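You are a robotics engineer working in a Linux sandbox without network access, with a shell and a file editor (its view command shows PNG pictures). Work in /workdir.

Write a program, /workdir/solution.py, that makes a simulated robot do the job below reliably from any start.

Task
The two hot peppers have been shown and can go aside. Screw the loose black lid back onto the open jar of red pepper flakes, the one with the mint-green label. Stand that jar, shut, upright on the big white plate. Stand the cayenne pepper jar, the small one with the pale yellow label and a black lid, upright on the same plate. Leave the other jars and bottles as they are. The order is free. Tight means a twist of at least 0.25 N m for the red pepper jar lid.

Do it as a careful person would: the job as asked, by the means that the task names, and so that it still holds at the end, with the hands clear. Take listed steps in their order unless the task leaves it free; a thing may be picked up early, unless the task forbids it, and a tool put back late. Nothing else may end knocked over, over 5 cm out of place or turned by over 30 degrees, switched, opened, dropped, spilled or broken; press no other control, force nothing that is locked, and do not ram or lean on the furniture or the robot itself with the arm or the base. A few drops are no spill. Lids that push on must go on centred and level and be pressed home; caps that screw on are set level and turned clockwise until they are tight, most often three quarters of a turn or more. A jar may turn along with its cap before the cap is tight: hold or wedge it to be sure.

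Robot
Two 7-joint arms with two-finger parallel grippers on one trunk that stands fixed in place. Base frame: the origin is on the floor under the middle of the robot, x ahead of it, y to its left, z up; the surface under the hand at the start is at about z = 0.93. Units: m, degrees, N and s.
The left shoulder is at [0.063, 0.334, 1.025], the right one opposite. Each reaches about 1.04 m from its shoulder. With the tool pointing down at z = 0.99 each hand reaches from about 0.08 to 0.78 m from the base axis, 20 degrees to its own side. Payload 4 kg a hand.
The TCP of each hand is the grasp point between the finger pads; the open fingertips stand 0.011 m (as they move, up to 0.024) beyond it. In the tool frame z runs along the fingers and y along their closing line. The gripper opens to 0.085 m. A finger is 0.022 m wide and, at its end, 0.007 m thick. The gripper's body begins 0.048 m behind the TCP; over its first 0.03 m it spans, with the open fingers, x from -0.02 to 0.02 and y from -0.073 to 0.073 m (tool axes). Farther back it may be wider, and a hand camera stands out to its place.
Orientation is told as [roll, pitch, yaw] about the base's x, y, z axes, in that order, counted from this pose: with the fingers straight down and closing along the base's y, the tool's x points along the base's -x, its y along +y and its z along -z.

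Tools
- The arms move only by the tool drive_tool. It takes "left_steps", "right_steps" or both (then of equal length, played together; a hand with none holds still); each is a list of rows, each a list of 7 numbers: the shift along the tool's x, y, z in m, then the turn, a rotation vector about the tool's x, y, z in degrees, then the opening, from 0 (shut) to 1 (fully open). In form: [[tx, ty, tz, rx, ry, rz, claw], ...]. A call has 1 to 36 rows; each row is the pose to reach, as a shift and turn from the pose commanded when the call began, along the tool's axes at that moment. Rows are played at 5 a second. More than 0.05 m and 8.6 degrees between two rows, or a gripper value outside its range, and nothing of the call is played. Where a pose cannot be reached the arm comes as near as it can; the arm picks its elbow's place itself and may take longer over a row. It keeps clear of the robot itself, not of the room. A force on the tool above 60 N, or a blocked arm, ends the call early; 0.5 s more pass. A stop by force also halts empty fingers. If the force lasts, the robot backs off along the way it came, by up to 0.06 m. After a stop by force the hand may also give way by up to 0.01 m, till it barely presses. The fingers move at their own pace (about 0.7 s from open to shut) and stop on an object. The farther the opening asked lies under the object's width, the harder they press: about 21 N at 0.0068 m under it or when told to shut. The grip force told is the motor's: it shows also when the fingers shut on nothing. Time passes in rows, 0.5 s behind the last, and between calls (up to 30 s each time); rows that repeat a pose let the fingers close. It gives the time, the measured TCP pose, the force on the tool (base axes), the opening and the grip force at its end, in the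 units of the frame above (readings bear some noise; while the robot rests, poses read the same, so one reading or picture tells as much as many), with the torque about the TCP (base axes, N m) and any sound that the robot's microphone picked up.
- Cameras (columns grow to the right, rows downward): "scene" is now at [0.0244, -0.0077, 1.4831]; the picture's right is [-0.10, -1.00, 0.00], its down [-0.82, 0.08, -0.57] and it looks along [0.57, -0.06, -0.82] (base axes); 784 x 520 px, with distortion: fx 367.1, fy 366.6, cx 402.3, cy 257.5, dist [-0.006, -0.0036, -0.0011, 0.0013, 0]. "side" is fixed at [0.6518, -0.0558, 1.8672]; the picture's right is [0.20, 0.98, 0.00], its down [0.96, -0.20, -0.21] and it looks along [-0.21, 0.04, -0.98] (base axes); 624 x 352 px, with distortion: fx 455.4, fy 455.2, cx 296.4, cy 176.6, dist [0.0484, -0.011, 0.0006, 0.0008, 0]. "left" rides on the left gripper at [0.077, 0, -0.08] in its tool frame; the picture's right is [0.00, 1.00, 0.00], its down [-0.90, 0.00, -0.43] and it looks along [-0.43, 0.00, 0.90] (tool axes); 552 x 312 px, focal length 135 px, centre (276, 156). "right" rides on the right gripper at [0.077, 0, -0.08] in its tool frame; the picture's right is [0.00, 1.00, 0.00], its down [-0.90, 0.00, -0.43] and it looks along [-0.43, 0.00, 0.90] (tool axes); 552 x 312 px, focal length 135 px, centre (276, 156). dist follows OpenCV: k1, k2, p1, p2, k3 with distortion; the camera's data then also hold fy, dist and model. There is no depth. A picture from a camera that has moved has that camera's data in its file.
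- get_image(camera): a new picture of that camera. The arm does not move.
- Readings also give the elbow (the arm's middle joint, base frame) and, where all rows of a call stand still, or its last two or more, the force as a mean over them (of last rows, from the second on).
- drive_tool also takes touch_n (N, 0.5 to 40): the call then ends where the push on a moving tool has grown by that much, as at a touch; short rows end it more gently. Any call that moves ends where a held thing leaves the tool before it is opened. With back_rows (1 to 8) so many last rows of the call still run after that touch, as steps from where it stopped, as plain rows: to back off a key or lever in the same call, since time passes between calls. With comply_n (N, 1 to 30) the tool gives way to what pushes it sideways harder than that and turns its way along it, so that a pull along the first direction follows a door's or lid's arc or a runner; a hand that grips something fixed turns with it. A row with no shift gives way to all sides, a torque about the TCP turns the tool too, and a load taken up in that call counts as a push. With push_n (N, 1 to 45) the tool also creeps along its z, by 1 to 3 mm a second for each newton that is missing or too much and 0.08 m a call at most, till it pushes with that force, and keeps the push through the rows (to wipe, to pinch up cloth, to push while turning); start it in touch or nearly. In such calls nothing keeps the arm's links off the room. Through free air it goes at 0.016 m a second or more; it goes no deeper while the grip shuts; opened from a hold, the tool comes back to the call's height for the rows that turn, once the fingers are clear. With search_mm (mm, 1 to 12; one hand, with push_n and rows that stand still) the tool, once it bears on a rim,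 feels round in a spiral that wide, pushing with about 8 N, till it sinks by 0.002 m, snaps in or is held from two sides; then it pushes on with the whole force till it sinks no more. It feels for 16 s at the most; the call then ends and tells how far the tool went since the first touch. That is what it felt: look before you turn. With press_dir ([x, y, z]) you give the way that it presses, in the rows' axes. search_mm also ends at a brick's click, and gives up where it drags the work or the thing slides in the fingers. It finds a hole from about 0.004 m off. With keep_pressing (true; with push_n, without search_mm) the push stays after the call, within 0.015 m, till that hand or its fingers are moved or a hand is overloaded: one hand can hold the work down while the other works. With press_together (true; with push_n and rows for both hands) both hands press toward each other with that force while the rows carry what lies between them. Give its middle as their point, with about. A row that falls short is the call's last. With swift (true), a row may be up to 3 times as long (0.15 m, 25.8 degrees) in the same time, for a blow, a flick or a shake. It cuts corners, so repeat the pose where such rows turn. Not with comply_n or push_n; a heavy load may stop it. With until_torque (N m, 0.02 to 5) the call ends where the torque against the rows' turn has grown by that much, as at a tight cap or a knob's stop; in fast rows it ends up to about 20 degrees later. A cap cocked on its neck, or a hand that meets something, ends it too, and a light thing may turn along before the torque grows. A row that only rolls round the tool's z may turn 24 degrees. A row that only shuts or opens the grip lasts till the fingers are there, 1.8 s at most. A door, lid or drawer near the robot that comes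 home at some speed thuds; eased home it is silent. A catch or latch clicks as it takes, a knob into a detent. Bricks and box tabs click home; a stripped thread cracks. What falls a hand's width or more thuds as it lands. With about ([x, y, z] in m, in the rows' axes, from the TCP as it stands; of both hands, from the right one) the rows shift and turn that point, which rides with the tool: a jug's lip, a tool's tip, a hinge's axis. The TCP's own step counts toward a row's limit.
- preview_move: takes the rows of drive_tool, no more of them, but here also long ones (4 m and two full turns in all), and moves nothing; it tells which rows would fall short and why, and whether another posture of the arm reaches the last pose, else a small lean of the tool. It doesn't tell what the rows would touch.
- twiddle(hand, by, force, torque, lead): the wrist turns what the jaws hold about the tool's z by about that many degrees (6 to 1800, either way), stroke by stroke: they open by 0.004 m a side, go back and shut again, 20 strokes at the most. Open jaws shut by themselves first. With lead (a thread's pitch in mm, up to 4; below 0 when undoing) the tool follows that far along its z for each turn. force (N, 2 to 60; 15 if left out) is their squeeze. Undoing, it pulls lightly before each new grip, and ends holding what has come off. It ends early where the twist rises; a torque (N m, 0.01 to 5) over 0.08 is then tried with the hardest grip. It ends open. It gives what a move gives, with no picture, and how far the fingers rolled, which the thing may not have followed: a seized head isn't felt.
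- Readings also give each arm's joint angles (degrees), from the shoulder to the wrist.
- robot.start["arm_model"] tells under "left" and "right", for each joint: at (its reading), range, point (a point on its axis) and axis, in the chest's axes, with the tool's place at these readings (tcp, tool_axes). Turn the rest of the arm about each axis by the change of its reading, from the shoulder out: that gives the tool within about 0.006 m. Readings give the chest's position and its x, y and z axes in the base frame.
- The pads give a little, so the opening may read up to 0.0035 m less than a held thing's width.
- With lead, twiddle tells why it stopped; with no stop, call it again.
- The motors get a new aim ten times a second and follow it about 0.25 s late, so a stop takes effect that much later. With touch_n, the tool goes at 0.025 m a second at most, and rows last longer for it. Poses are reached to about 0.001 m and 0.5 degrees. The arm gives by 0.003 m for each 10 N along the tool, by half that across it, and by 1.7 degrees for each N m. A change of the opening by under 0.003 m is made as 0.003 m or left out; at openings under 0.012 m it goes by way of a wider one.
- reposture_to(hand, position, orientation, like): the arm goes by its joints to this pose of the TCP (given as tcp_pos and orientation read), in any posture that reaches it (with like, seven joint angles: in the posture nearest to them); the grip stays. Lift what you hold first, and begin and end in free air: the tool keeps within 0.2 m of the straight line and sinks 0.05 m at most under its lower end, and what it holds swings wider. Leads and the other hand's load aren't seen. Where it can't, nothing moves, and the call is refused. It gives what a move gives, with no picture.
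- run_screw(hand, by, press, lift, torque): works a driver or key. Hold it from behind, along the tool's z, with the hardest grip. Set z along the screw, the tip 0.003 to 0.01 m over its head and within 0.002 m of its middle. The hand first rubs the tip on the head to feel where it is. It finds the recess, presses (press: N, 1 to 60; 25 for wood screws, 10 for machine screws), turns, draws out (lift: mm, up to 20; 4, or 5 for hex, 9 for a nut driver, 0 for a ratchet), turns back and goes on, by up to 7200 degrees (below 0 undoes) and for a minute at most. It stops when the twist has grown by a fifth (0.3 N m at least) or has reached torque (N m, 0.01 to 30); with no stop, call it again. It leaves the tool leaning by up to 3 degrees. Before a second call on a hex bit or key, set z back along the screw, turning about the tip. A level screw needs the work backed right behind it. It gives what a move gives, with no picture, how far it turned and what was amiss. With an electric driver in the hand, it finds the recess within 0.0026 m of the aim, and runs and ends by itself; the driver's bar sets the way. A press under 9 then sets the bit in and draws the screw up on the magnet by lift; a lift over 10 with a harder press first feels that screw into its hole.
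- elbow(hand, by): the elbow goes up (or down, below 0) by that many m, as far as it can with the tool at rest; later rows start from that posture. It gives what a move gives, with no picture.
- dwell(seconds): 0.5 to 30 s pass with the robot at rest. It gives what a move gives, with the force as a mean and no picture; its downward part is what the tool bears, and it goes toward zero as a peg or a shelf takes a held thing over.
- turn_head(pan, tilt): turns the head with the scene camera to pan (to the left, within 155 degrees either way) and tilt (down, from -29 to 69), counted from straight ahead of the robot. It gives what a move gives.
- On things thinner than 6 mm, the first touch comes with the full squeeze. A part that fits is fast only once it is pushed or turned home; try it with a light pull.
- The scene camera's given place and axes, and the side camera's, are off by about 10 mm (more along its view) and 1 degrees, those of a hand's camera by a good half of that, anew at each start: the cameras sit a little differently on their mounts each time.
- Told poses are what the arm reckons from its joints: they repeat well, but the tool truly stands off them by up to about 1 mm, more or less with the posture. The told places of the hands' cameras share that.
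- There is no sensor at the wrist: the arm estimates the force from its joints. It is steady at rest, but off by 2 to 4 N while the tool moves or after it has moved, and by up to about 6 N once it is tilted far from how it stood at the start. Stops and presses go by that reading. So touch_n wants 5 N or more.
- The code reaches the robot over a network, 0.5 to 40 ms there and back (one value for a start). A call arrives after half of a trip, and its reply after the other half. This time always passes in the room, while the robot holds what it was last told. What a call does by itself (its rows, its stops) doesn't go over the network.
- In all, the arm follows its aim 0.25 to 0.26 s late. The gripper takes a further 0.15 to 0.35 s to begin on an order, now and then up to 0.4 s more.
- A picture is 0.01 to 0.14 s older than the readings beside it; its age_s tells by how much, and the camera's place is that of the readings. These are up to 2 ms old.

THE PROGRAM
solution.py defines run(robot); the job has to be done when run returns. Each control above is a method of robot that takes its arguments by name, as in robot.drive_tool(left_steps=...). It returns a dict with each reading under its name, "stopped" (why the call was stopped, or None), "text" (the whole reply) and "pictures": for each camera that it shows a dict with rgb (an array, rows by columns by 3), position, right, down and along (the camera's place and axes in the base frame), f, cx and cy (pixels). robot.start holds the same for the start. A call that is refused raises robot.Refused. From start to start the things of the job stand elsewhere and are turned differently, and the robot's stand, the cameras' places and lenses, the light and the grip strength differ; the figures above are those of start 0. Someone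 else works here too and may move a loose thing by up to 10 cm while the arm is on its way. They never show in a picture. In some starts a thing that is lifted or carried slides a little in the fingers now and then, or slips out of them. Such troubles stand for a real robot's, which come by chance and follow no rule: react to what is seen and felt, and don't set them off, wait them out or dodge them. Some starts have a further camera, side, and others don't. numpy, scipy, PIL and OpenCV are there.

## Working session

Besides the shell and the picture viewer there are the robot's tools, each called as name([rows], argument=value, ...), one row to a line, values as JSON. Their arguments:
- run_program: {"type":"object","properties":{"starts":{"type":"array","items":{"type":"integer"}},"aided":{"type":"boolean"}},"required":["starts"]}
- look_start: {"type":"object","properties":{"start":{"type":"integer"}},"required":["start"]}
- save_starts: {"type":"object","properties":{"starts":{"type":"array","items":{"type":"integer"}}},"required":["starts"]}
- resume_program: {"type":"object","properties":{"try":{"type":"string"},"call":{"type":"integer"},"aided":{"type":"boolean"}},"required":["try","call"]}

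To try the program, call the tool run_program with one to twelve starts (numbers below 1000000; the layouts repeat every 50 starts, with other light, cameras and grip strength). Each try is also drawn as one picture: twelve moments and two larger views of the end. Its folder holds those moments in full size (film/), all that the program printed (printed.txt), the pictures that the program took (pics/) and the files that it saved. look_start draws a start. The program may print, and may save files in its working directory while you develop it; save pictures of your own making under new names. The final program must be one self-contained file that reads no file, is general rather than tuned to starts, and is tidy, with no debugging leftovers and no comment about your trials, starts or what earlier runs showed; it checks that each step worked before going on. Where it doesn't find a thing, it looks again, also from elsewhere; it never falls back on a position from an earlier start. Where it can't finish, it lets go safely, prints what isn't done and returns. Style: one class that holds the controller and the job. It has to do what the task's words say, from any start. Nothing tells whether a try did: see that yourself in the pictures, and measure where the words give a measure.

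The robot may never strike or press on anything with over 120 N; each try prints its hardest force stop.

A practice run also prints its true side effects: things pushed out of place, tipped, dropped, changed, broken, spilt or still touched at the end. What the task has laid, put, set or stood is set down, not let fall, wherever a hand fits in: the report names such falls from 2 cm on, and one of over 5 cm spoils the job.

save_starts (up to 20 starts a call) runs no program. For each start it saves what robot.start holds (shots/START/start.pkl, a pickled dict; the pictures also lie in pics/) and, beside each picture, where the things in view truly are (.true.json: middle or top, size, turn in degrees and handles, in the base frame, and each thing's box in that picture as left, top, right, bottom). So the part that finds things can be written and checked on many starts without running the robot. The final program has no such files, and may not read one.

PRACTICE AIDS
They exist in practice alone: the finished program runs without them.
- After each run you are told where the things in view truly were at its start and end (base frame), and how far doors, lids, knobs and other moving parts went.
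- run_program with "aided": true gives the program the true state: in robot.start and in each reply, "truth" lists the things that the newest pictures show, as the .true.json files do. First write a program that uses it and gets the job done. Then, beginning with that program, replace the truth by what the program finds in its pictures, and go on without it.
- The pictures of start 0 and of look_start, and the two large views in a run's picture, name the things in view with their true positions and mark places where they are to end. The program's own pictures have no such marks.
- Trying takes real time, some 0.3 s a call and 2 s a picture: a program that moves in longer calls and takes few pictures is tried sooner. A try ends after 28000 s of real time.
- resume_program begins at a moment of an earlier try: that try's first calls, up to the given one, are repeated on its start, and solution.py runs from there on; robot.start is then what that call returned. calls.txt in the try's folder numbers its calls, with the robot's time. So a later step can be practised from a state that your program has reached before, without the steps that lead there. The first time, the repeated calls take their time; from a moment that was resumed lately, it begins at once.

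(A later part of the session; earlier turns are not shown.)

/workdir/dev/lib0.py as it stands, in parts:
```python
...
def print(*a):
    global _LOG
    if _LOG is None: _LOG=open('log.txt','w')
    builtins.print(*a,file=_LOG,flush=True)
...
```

run_program(starts=[434146,220699,685930,778437,956118,967548,757134,816522,304617,420223,338353,59531])

```text
start 434146: the program ran to its end; ended at 374 s after 372 calls; force stops 0; side effects: none; picture: runs/033_start434146/film.png
truly, at the start (base frame, m): red pepper jar middle [0.676, 0.032, 0.982], turned -139.0 degrees; dinner plate middle [0.405, -0.128, 0.942], turned -60.0 degrees; cayenne pepper jar middle [0.64, 0.15, 0.982], turned -152.0 degrees; red pepper jar lid middle [0.55, 0.13, 0.938], turned -90.0 degrees; cayenne pepper jar lid middle [0.64, 0.15, 1.029], turned -152.0 degrees; seasoned salt jar cap middle [0.657, -0.165, 0.998], turned -88.0 degrees; seasoned salt jar middle [0.657, -0.165, 0.965], turned -88.0 degrees; dijon mustard bottle cap middle [0.728, -0.166, 1.045], turned -89.0 degrees; cajun seasoning jar lid middle [0.728, -0.101, 1.027], turned -90.0 degrees; stone ground mustard bottle middle [0.726, -0.24, 1.011], turned -92.0 degrees; dijon mustard bottle middle [0.728, -0.166, 0.991], turned -89.0 degrees
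truly, at the end (base frame, m): red pepper jar middle [0.387, -0.165, 0.988], turned -137.0 degrees; dinner plate middle [0.405, -0.128, 0.942], turned -60.0 degrees; cayenne pepper jar middle [0.425, -0.098, 0.988], turned 131.0 degrees
truly, parts that move: grinder head turns from 0 (shut) to 360 (open) degrees: -0 at the start, -0 to -0 on the way, -0 at the end

start 220699: the program ran to its end; ended at 324 s after 322 calls; force stops 0; side effects: none; picture: runs/033_start220699/film.png
truly, at the start (base frame, m): red pepper jar middle [0.747, 0.284, 0.982], turned 47.0 degrees; dinner plate middle [0.387, -0.332, 0.942], turned -123.0 degrees; cayenne pepper jar middle [0.616, 0.224, 0.982], turned 120.0 degrees; cayenne pepper jar lid middle [0.616, 0.224, 1.029], turned 120.0 degrees; red pepper jar lid middle [0.55, 0.08, 0.938], turned -90.0 degrees; seasoned salt jar cap middle [0.657, -0.215, 0.998], turned -88.0 degrees; seasoned salt jar middle [0.657, -0.215, 0.965], turned -88.0 degrees; cajun seasoning jar lid middle [0.728, -0.151, 1.027], turned -90.0 degrees; dijon mustard bottle cap middle [0.728, -0.216, 1.045], turned -89.0 degrees; cajun seasoning jar middle [0.728, -0.151, 0.98], turned -90.0 degrees; stone ground mustard bottle cap middle [0.726, -0.29, 1.086], turned -92.0 degrees; dijon mustard bottle middle [0.728, -0.216, 0.991], turned -89.0 degrees; balsamic vinegar bottle cap middle [0.786, -0.055, 1.187], turned -93.0 degrees; stone ground mustard bottle middle [0.726, -0.29, 1.011], turned -92.0 degrees; balsamic vinegar bottle middle [0.786, -0.055, 1.062], turned -93.0 degrees; white wine vinegar bottle cap middle [0.791, 0.009, 1.188], turned -85.0 degrees
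truly, at the end (base frame, m): red pepper jar middle [0.369, -0.366, 0.988], turned 38.0 degrees; dinner plate middle [0.387, -0.332, 0.942], turned -123.0 degrees; cayenne pepper jar middle [0.406, -0.3, 0.988], turned 82.0 degrees; red pepper jar lid middle [0.369, -0.366, 1.035], turned 21.0 degrees; cayenne pepper jar lid middle [0.406, -0.3, 1.035], turned 82.0 degrees
truly, parts that move: grinder head turns from 0 (shut) to 360 (open) degrees: -0 at the start, -0 to -0 on the way, -0 at the end

start 685930: the program ran to its end; ended at 319 s after 308 calls; force stops 0; side effects: none; picture: runs/033_start685930/film.png
truly, at the start (base frame, m): red pepper jar middle [0.703, 0.131, 0.982], turned 3.0 degrees; dinner plate middle [0.478, -0.149, 0.942], turned 166.0 degrees; cayenne pepper jar middle [0.684, 0.277, 0.982], turned -137.0 degrees; seasoned salt jar cap middle [0.707, -0.215, 0.998], turned -88.0 degrees; seasoned salt jar middle [0.707, -0.215, 0.965], turned -88.0 degrees; red pepper jar lid middle [0.6, 0.08, 0.938], turned -90.0 degrees; dijon mustard bottle cap middle [0.778, -0.216, 1.045], turned -89.0 degrees; cajun seasoning jar lid middle [0.778, -0.151, 1.027], turned -90.0 degrees; cajun seasoning jar middle [0.778, -0.151, 0.98], turned -90.0 degrees; dijon mustard bottle middle [0.778, -0.216, 0.991], turned -89.0 degrees; stone ground mustard bottle middle [0.776, -0.29, 1.011], turned -92.0 degrees; cayenne pepper jar lid middle [0.684, 0.277, 1.029], turned -137.0 degrees; balsamic vinegar bottle cap middle [0.836, -0.055, 1.187], turned -93.0 degrees; balsamic vinegar bottle middle [0.836, -0.055, 1.062], turned -93.0 degrees; curry powder jar middle [0.785, -0.355, 0.985], turned -92.0 degrees;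 white wine vinegar bottle cap middle [0.841, 0.009, 1.188], turned -85.0 degrees
truly, at the end (base frame, m): red pepper jar middle [0.479, -0.189, 0.988], turned -3.0 degrees; dinner plate middle [0.478, -0.149, 0.942], turned 166.0 degrees; cayenne pepper jar middle [0.478, -0.112, 0.988], turned -154.0 degrees
truly, parts that move: grinder head turns from 0 (shut) to 360 (open) degrees: -0 at the start, -0 to -0 on the way, -0 at the end

start 778437: the program ran to its end; ended at 353 s after 361 calls; force stops 0; side effects: none; picture: runs/033_start778437/film.png
truly, at the start (base frame, m): red pepper jar middle [0.63, -0.017, 0.982], turned 13.0 degrees; dinner plate middle [0.487, -0.36, 0.942], turned -71.0 degrees; cayenne pepper jar middle [0.689, 0.246, 0.982], turned 95.0 degrees; red pepper jar lid middle [0.6, 0.08, 0.938], turned -90.0 degrees; cayenne pepper jar lid middle [0.689, 0.246, 1.029], turned 95.0 degrees; seasoned salt jar cap middle [0.707, -0.215, 0.998], turned -88.0 degrees; seasoned salt jar middle [0.707, -0.215, 0.965], turned -88.0 degrees
truly, at the end (base frame, m): red pepper jar middle [0.469, -0.396, 0.988], turned 13.0 degrees; dinner plate middle [0.487, -0.36, 0.942], turned -71.0 degrees; cayenne pepper jar middle [0.509, -0.323, 0.988], turned 64.0 degrees; red pepper jar lid middle [0.469, -0.396, 1.035], turned 29.0 degrees; cayenne pepper jar lid middle [0.509, -0.323, 1.035], turned 64.0 degrees
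truly, parts that move: grinder head turns from 0 (shut) to 360 (open) degrees: -0 at the start, -0 to -0 on the way, -0 at the end

start 956118: the program ran to its end; ended at 264 s after 291 calls; force stops 0; side effects: none; picture: runs/033_start956118/film.png
truly, at the start (base frame, m): red pepper jar middle [0.953, 0.029, 0.982], turned 126.0 degrees; dinner plate middle [0.452, -0.196, 0.942], turned 46.0 degrees; cayenne pepper jar middle [0.752, 0.178, 0.982], turned 178.0 degrees; seasoned salt jar cap middle [0.707, -0.115, 0.998], turned -88.0 degrees; seasoned salt jar middle [0.707, -0.115, 0.965], turned -88.0 degrees; stone ground mustard bottle cap middle [0.776, -0.19, 1.086], turned -92.0 degrees; red pepper jar lid middle [0.6, 0.18, 0.938], turned -90.0 degrees; dijon mustard bottle cap middle [0.778, -0.116, 1.045], turned -89.0 degrees; stone ground mustard bottle middle [0.776, -0.19, 1.011], turned -92.0 degrees; curry powder jar lid middle [0.785, -0.255, 1.036], turned -92.0 degrees; dijon mustard bottle middle [0.778, -0.116, 0.991], turned -89.0 degrees; cajun seasoning jar lid middle [0.778, -0.051, 1.027], turned -90.0 degrees; curry powder jar middle [0.785, -0.255, 0.985], turned -92.0 degrees; cajun seasoning jar middle [0.778, -0.051, 0.98], turned -90.0 degrees
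truly, at the end (base frame, m): red pepper jar middle [0.953, 0.029, 0.982], turned 126.0 degrees; dinner plate middle [0.452, -0.196, 0.942], turned 46.0 degrees; cayenne pepper jar middle [0.414, -0.196, 0.988], turned -153.0 degrees
truly, parts that move: grinder head turns from 0 (shut) to 360 (open) degrees: -0 at the start, -0 to -0 on the way, -0 at the end
Not done: screwing the lid onto the red pepper jar
Not done: standing the red pepper jar on the plate

start 967548: the program ran to its end; ended at 333 s after 334 calls; force stops 0; side effects: none; picture: runs/033_start967548/film.png
truly, at the start (base frame, m): red pepper jar middle [0.616, 0.209, 0.982], turned 156.0 degrees; dinner plate middle [0.374, -0.166, 0.942], turned -99.0 degrees; cayenne pepper jar middle [0.604, 0.291, 0.982], turned -41.0 degrees; cayenne pepper jar lid middle [0.604, 0.291, 1.029], turned -42.0 degrees; red pepper jar lid middle [0.55, 0.08, 0.938], turned -90.0 degrees; seasoned salt jar cap middle [0.657, -0.215, 0.998], turned -88.0 degrees; cajun seasoning jar lid middle [0.728, -0.15, 1.027], turned -90.0 degrees; seasoned salt jar middle [0.657, -0.215, 0.965], turned -88.0 degrees; balsamic vinegar bottle cap middle [0.786, -0.054, 1.187], turned -93.0 degrees; dijon mustard bottle cap middle [0.728, -0.215, 1.045], turned -89.0 degrees; white wine vinegar bottle cap middle [0.791, 0.009, 1.188], turned -85.0 degrees; cajun seasoning jar middle [0.728, -0.15, 0.98], turned -90.0 degrees; stone ground mustard bottle cap middle [0.727, -0.29, 1.086], turned -92.0 degrees; balsamic vinegar bottle middle [0.786, -0.054, 1.062], turned -93.0 degrees; dijon mustard bottle middle [0.728, -0.215, 0.991], turned -89.0 degrees
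truly, at the end (base frame, m): red pepper jar middle [0.357, -0.2, 0.988], turned 156.0 degrees; dinner plate middle [0.374, -0.166, 0.942], turned -99.0 degrees; cayenne pepper jar middle [0.409, -0.147, 0.988], turned -94.0 degrees
truly, parts that move: grinder head turns from 0 (shut) to 360 (open) degrees: -0 at the start, -0 to -0 on the way, -0 at the end

start 757134: the program ran to its end; ended at 395 s after 366 calls; force stops 0; side effects: none; picture: runs/033_start757134/film.png
truly, at the start (base frame, m): red pepper jar middle [0.671, 0.003, 0.982], turned 179.0 degrees; dinner plate middle [0.436, -0.363, 0.942], turned 12.0 degrees; cayenne pepper jar middle [0.637, 0.144, 0.982], turned 32.0 degrees; red pepper jar lid middle [0.55, 0.08, 0.938], turned -90.0 degrees; cayenne pepper jar lid middle [0.637, 0.144, 1.029], turned 32.0 degrees; seasoned salt jar cap middle [0.657, -0.215, 0.998], turned -88.0 degrees; seasoned salt jar middle [0.657, -0.215, 0.965], turned -88.0 degrees; dijon mustard bottle cap middle [0.728, -0.216, 1.045], turned -89.0 degrees; cajun seasoning jar lid middle [0.728, -0.151, 1.027], turned -90.0 degrees; stone ground mustard bottle cap middle [0.726, -0.29, 1.086], turned -92.0 degrees; cajun seasoning jar middle [0.728, -0.151, 0.98], turned -90.0 degrees; balsamic vinegar bottle cap middle [0.786, -0.055, 1.187], turned -93.0 degrees; dijon mustard bottle middle [0.728, -0.216, 0.991], turned -89.0 degrees
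truly, at the end (base frame, m): red pepper jar middle [0.417, -0.398, 0.988], turned 172.0 degrees; dinner plate middle [0.436, -0.363, 0.942], turned 12.0 degrees; cayenne pepper jar middle [0.456, -0.33, 0.988], turned -102.0 degrees; red pepper jar lid middle [0.417, -0.398, 1.035], turned 15.0 degrees; cayenne pepper jar lid middle [0.456, -0.33, 1.035], turned -102.0 degrees
truly, parts that move: grinder head turns from 0 (shut) to 360 (open) degrees: -0 at the start, -0 to -0 on the way, -0 at the end

start 816522: the program ran to its end; ended at 339 s after 336 calls; force stops 0; side effects: none; picture: runs/033_start816522/film.png
truly, at the start (base frame, m): red pepper jar middle [0.655, -0.089, 0.982], turned -170.0 degrees; dinner plate middle [0.411, -0.225, 0.942], turned 70.0 degrees; cayenne pepper jar middle [0.795, 0.373, 0.982], turned 159.0 degrees; red pepper jar lid middle [0.6, 0.13, 0.938], turned -90.0 degrees; seasoned salt jar cap middle [0.707, -0.165, 0.998], turned -88.0 degrees; seasoned salt jar middle [0.707, -0.165, 0.965], turned -88.0 degrees
truly, at the end (base frame, m): red pepper jar middle [0.394, -0.261, 0.988], turned -172.0 degrees; dinner plate middle [0.411, -0.225, 0.942], turned 70.0 degrees; cayenne pepper jar middle [0.431, -0.194, 0.988], turned 129.0 degrees; red pepper jar lid middle [0.394, -0.261, 1.035], turned -8.0 degrees
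truly, parts that move: grinder head turns from 0 (shut) to 360 (open) degrees: -0 at the start, -0 to -0 on the way, -0 at the end

start 304617: the program ran to its end; ended at 348 s after 329 calls; force stops 0; side effects: none; picture: runs/033_start304617/film.png
truly, at the start (base frame, m): red pepper jar middle [0.735, 0.357, 0.982], turned 74.0 degrees; dinner plate middle [0.476, -0.174, 0.942], turned 7.0 degrees; cayenne pepper jar middle [0.585, 0.298, 0.982], turned 7.0 degrees; seasoned salt jar cap middle [0.707, -0.115, 0.998], turned -88.0 degrees; seasoned salt jar middle [0.707, -0.115, 0.965], turned -88.0 degrees; cayenne pepper jar lid middle [0.585, 0.298, 1.029], turned 7.0 degrees; red pepper jar lid middle [0.6, 0.18, 0.938], turned -90.0 degrees; cajun seasoning jar lid middle [0.778, -0.051, 1.027], turned -90.0 degrees; dijon mustard bottle cap middle [0.778, -0.116, 1.045], turned -89.0 degrees; stone ground mustard bottle cap middle [0.776, -0.19, 1.086], turned -92.0 degrees; cajun seasoning jar middle [0.778, -0.051, 0.98], turned -90.0 degrees; dijon mustard bottle middle [0.778, -0.116, 0.991], turned -89.0 degrees; stone ground mustard bottle middle [0.776, -0.19, 1.011], turned -92.0 degrees; balsamic vinegar bottle cap middle [0.836, 0.045, 1.187], turned -93.0 degrees; curry powder jar lid middle [0.785, -0.255, 1.036], turned -92.0 degrees; balsamic vinegar bottle middle [0.836, 0.045, 1.062], turned -93.0 degrees
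truly, at the end (base frame, m): red pepper jar middle [0.479, -0.211, 0.988], turned 57.0 degrees; dinner plate middle [0.476, -0.174, 0.942], turned 7.0 degrees; cayenne pepper jar middle [0.479, -0.132, 0.988], turned 7.0 degrees
truly, parts that move: grinder head turns from 0 (shut) to 360 (open) degrees: -0 at the start, -0 to -0 on the way, -0 at the end

start 420223: the program ran to its end; ended at 338 s after 332 calls; force stops 0; side effects: none; picture: runs/033_start420223/film.png
truly, at the start (base frame, m): red pepper jar middle [0.565, 0.199, 0.982], turned -4.0 degrees; dinner plate middle [0.421, -0.271, 0.942], turned 59.0 degrees; cayenne pepper jar middle [0.763, 0.353, 0.982], turned -113.0 degrees; red pepper jar lid middle [0.55, 0.13, 0.938], turned -90.0 degrees; seasoned salt jar cap middle [0.657, -0.165, 0.998], turned -88.0 degrees; seasoned salt jar middle [0.657, -0.165, 0.965], turned -88.0 degrees; cajun seasoning jar lid middle [0.728, -0.101, 1.027], turned -90.0 degrees; dijon mustard bottle cap middle [0.728, -0.166, 1.045], turned -89.0 degrees; butter block middle [0.751, 0.209, 0.986], turned -91.0 degrees; cajun seasoning jar middle [0.728, -0.101, 0.98], turned -90.0 degrees; stone ground mustard bottle cap middle [0.726, -0.24, 1.086], turned -92.0 degrees; dijon mustard bottle middle [0.728, -0.166, 0.991], turned -89.0 degrees; cayenne pepper jar lid middle [0.763, 0.353, 1.029], turned -113.0 degrees; butter block middle [0.749, 0.208, 0.949], turned -89.0 degrees; stone ground mustard bottle middle [0.726, -0.24, 1.011], turned -92.0 degrees; tallow jar lid middle [0.797, 0.136, 1.045], turned -77.0 degrees
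truly, at the end (base frame, m): red pepper jar middle [0.402, -0.305, 0.988], turned -4.0 degrees; dinner plate middle [0.421, -0.271, 0.942], turned 59.0 degrees; cayenne pepper jar middle [0.441, -0.239, 0.988], turned -135.0 degrees; red pepper jar lid middle [0.402, -0.305, 1.035], turned 75.0 degrees; cayenne pepper jar lid middle [0.441, -0.239, 1.035], turned -135.0 degrees
truly, parts that move: grinder head turns from 0 (shut) to 360 (open) degrees: -0 at the start, -0 to -0 on the way, -0 at the end

start 338353: the program ran to its end; ended at 326 s after 327 calls; force stops 0; side effects: none; picture: runs/033_start338353/film.png
truly, at the start (base frame, m): red pepper jar middle [0.692, 0.066, 0.982], turned 108.0 degrees; dinner plate middle [0.462, -0.277, 0.942], turned 177.0 degrees; cayenne pepper jar middle [0.671, 0.359, 0.982], turned -156.0 degrees; red pepper jar lid middle [0.55, 0.18, 0.938], turned -90.0 degrees; seasoned salt jar cap middle [0.657, -0.115, 0.998], turned -88.0 degrees; seasoned salt jar middle [0.657, -0.115, 0.965], turned -88.0 degrees; stone ground mustard bottle cap middle [0.726, -0.19, 1.086], turned -92.0 degrees; dijon mustard bottle cap middle [0.728, -0.116, 1.045], turned -89.0 degrees; cajun seasoning jar lid middle [0.728, -0.051, 1.027], turned -90.0 degrees; cayenne pepper jar lid middle [0.671, 0.359, 1.029], turned -156.0 degrees; stone ground mustard bottle middle [0.726, -0.19, 1.011], turned -92.0 degrees; dijon mustard bottle middle [0.728, -0.116, 0.991], turned -89.0 degrees; curry powder jar lid middle [0.735, -0.255, 1.036], turned -92.0 degrees; cajun seasoning jar middle [0.728, -0.051, 0.98], turned -90.0 degrees
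truly, at the end (base frame, m): red pepper jar middle [0.462, -0.316, 0.988], turned 57.0 degrees; dinner plate middle [0.462, -0.277, 0.942], turned 177.0 degrees; cayenne pepper jar middle [0.481, -0.244, 0.988], turned -159.0 degrees; red pepper jar lid middle [0.462, -0.316, 1.035], turned -5.0 degrees; cayenne pepper jar lid middle [0.481, -0.244, 1.035], turned -159.0 degrees
truly, parts that move: grinder head turns from 0 (shut) to 360 (open) degrees: -0 at the start, -0 to -0 on the way, -0 at the end

start 59531: the program ran to its end; ended at 402 s after 358 calls; force stops 0; side effects: none; picture: runs/033_start59531/film.png
truly, at the start (base frame, m): red pepper jar middle [0.627, -0.028, 0.982], turned -38.0 degrees; dinner plate middle [0.39, -0.374, 0.942], turned -93.0 degrees; cayenne pepper jar middle [0.566, 0.28, 0.982], turned -49.0 degrees; seasoned salt jar cap middle [0.657, -0.165, 0.998], turned -88.0 degrees; seasoned salt jar middle [0.657, -0.165, 0.965], turned -88.0 degrees; cayenne pepper jar lid middle [0.566, 0.28, 1.029], turned -49.0 degrees; stone ground mustard bottle cap middle [0.726, -0.24, 1.086], turned -92.0 degrees; dijon mustard bottle cap middle [0.728, -0.166, 1.045], turned -89.0 degrees; cajun seasoning jar lid middle [0.728, -0.101, 1.027], turned -90.0 degrees; red pepper jar lid middle [0.55, 0.13, 0.938], turned -90.0 degrees; stone ground mustard bottle middle [0.726, -0.24, 1.011], turned -92.0 degrees; dijon mustard bottle middle [0.728, -0.166, 0.991], turned -89.0 degrees; curry powder jar lid middle [0.735, -0.305, 1.036], turned -92.0 degrees; cajun seasoning jar middle [0.728, -0.101, 0.98], turned -90.0 degrees; curry powder jar middle [0.735, -0.305, 0.985], turned -92.0 degrees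; balsamic vinegar bottle cap middle [0.786, -0.005, 1.187], turned -93.0 degrees
truly, at the end (base frame, m): red pepper jar middle [0.391, -0.415, 0.988], turned -55.0 degrees; dinner plate middle [0.39, -0.374, 0.942], turned -93.0 degrees; cayenne pepper jar middle [0.41, -0.341, 0.988], turned -50.0 degrees; red pepper jar lid middle [0.391, -0.415, 1.035], turned 13.0 degrees; cayenne pepper jar lid middle [0.41, -0.341, 1.035], turned -50.0 degrees
truly, parts that move: grinder head turns from 0 (shut) to 360 (open) degrees: -0 at the start, -0 to -0 on the way, -0 at the end
```

```bash
cd /workdir; ls runs/033_start434146 runs/033_start434146/film; for d in runs/033_*; do echo $d $(wc -c < $d/printed.txt); done; python3 -c "
import cv2;print(cv2.imread('runs/033_start434146/film.png').shape)"; tail -3 runs/033_start434146/calls.txt; ls runs/033_start434146/pics | tail -6
```

```text
runs/033_start434146:
calls.txt
film
film.png
pics
printed.txt
solution.py

runs/033_start434146/film:
00_0s.png
01_49s.png
02_100s.png
03_122s.png
04_161s.png
05_185s.png
06_287s.png
07_306s.png
08_322s.png
09_348s.png
10_359s.png
11_374s.png
runs/033_start220699 0
runs/033_start304617 0
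runs/033_start338353 0
runs/033_start420223 0
runs/033_start434146 0
runs/033_start59531 0
runs/033_start685930 0
runs/033_start757134 0
runs/033_start778437 0
runs/033_start816522 0
runs/033_start956118 102
runs/033_start967548 0
(1000, 1280, 3)
370 373.8 s get_image
371 373.8 s get_image
372 373.8 s get_image
391_scene.json
391_scene.png
392_left.json
392_left.png
393_right.json
393_right.png
```

View /workdir/runs/033_start434146/film.png

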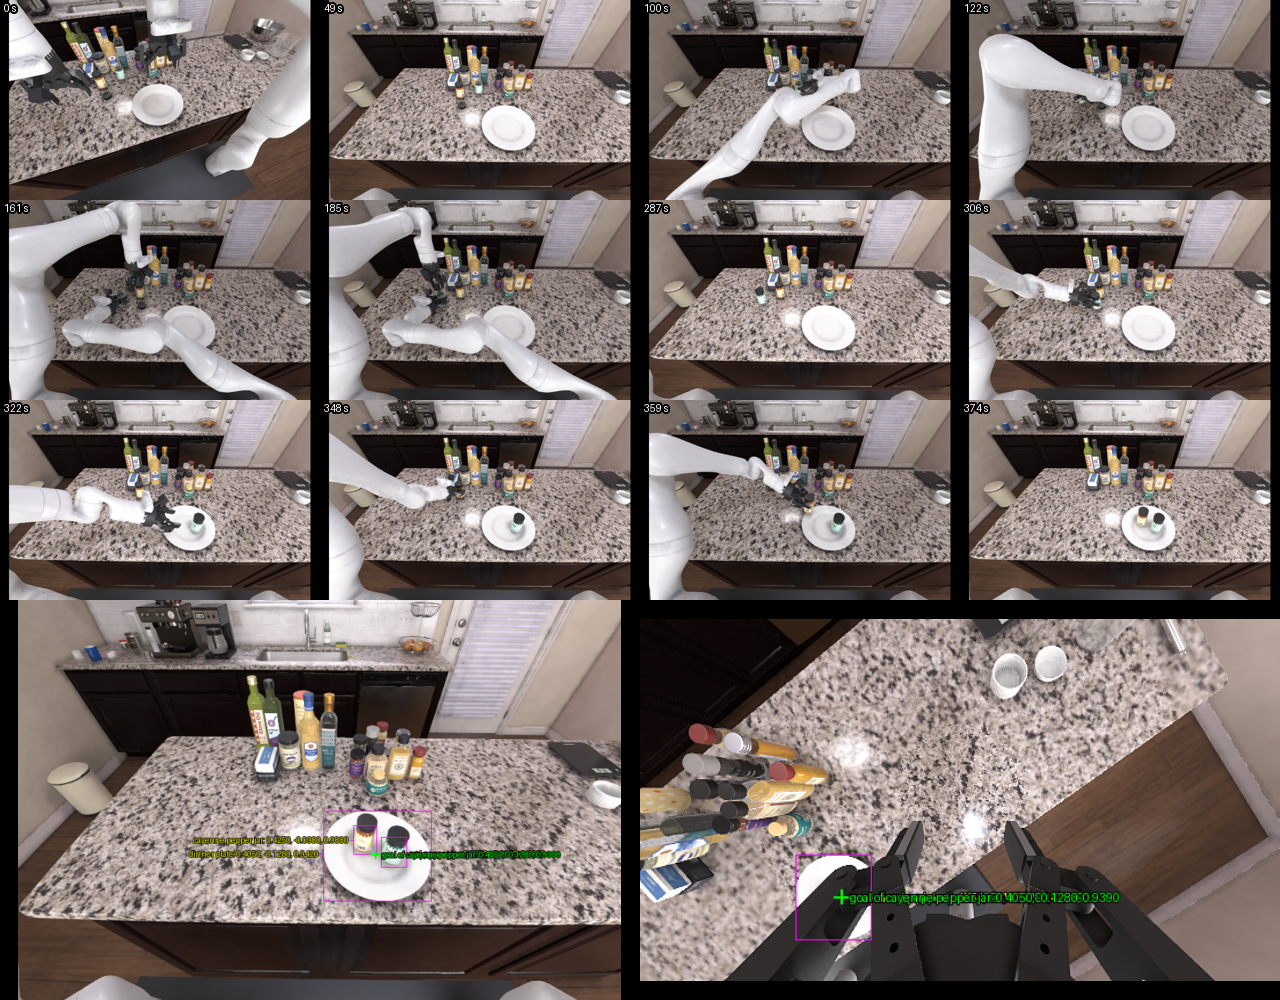

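```bash
cd /workdir && cat > dev/ends.py <<'EOF'
import sys,glob,json,cv2,numpy as np,os
plates={434146:(.405,-.128),220699:(.387,-.332),685930:(.478,-.149),778437:(.487,-.36),956118:(.452,-.196),967548:(.374,-.166),757134:(.436,-.363),816522:(.411,-.225),304617:(.476,-.174),420223:(.421,-.271),338353:(.462,-.277),59531:(.39,-.374)}
ims=[]
for s,p in plates.items():
    f=max(glob.glob(f'runs/033_start{s}/pics/*_scene.png'),key=lambda f:int(os.path.basename(f).split('_')[0]))
    c=json.load(open(f[:-3]+'json'));d=np.r_[p,.98]-c['position'];z=d@c['along']
    u,v=int(c['cx']+c['f']*(d@c['right'])/z),int(c['cy']+c['f']*(d@c['down'])/z)
    im=cv2.resize(cv2.getRectSubPix(cv2.imread(f),(160,140),(u,v)),None,fx=2.2,fy=2.2,interpolation=cv2.INTER_CUBIC)
    cv2.putText(im,str(s),(4,18),0,.6,(0,0,255),2);ims.append(im)
cv2.imwrite('pics/v.png',np.vstack([np.hstack(ims[i:i+4]) for i in (0,4,8)]))
EOF
python3 dev/ends.py
```

```text
(no output)
```

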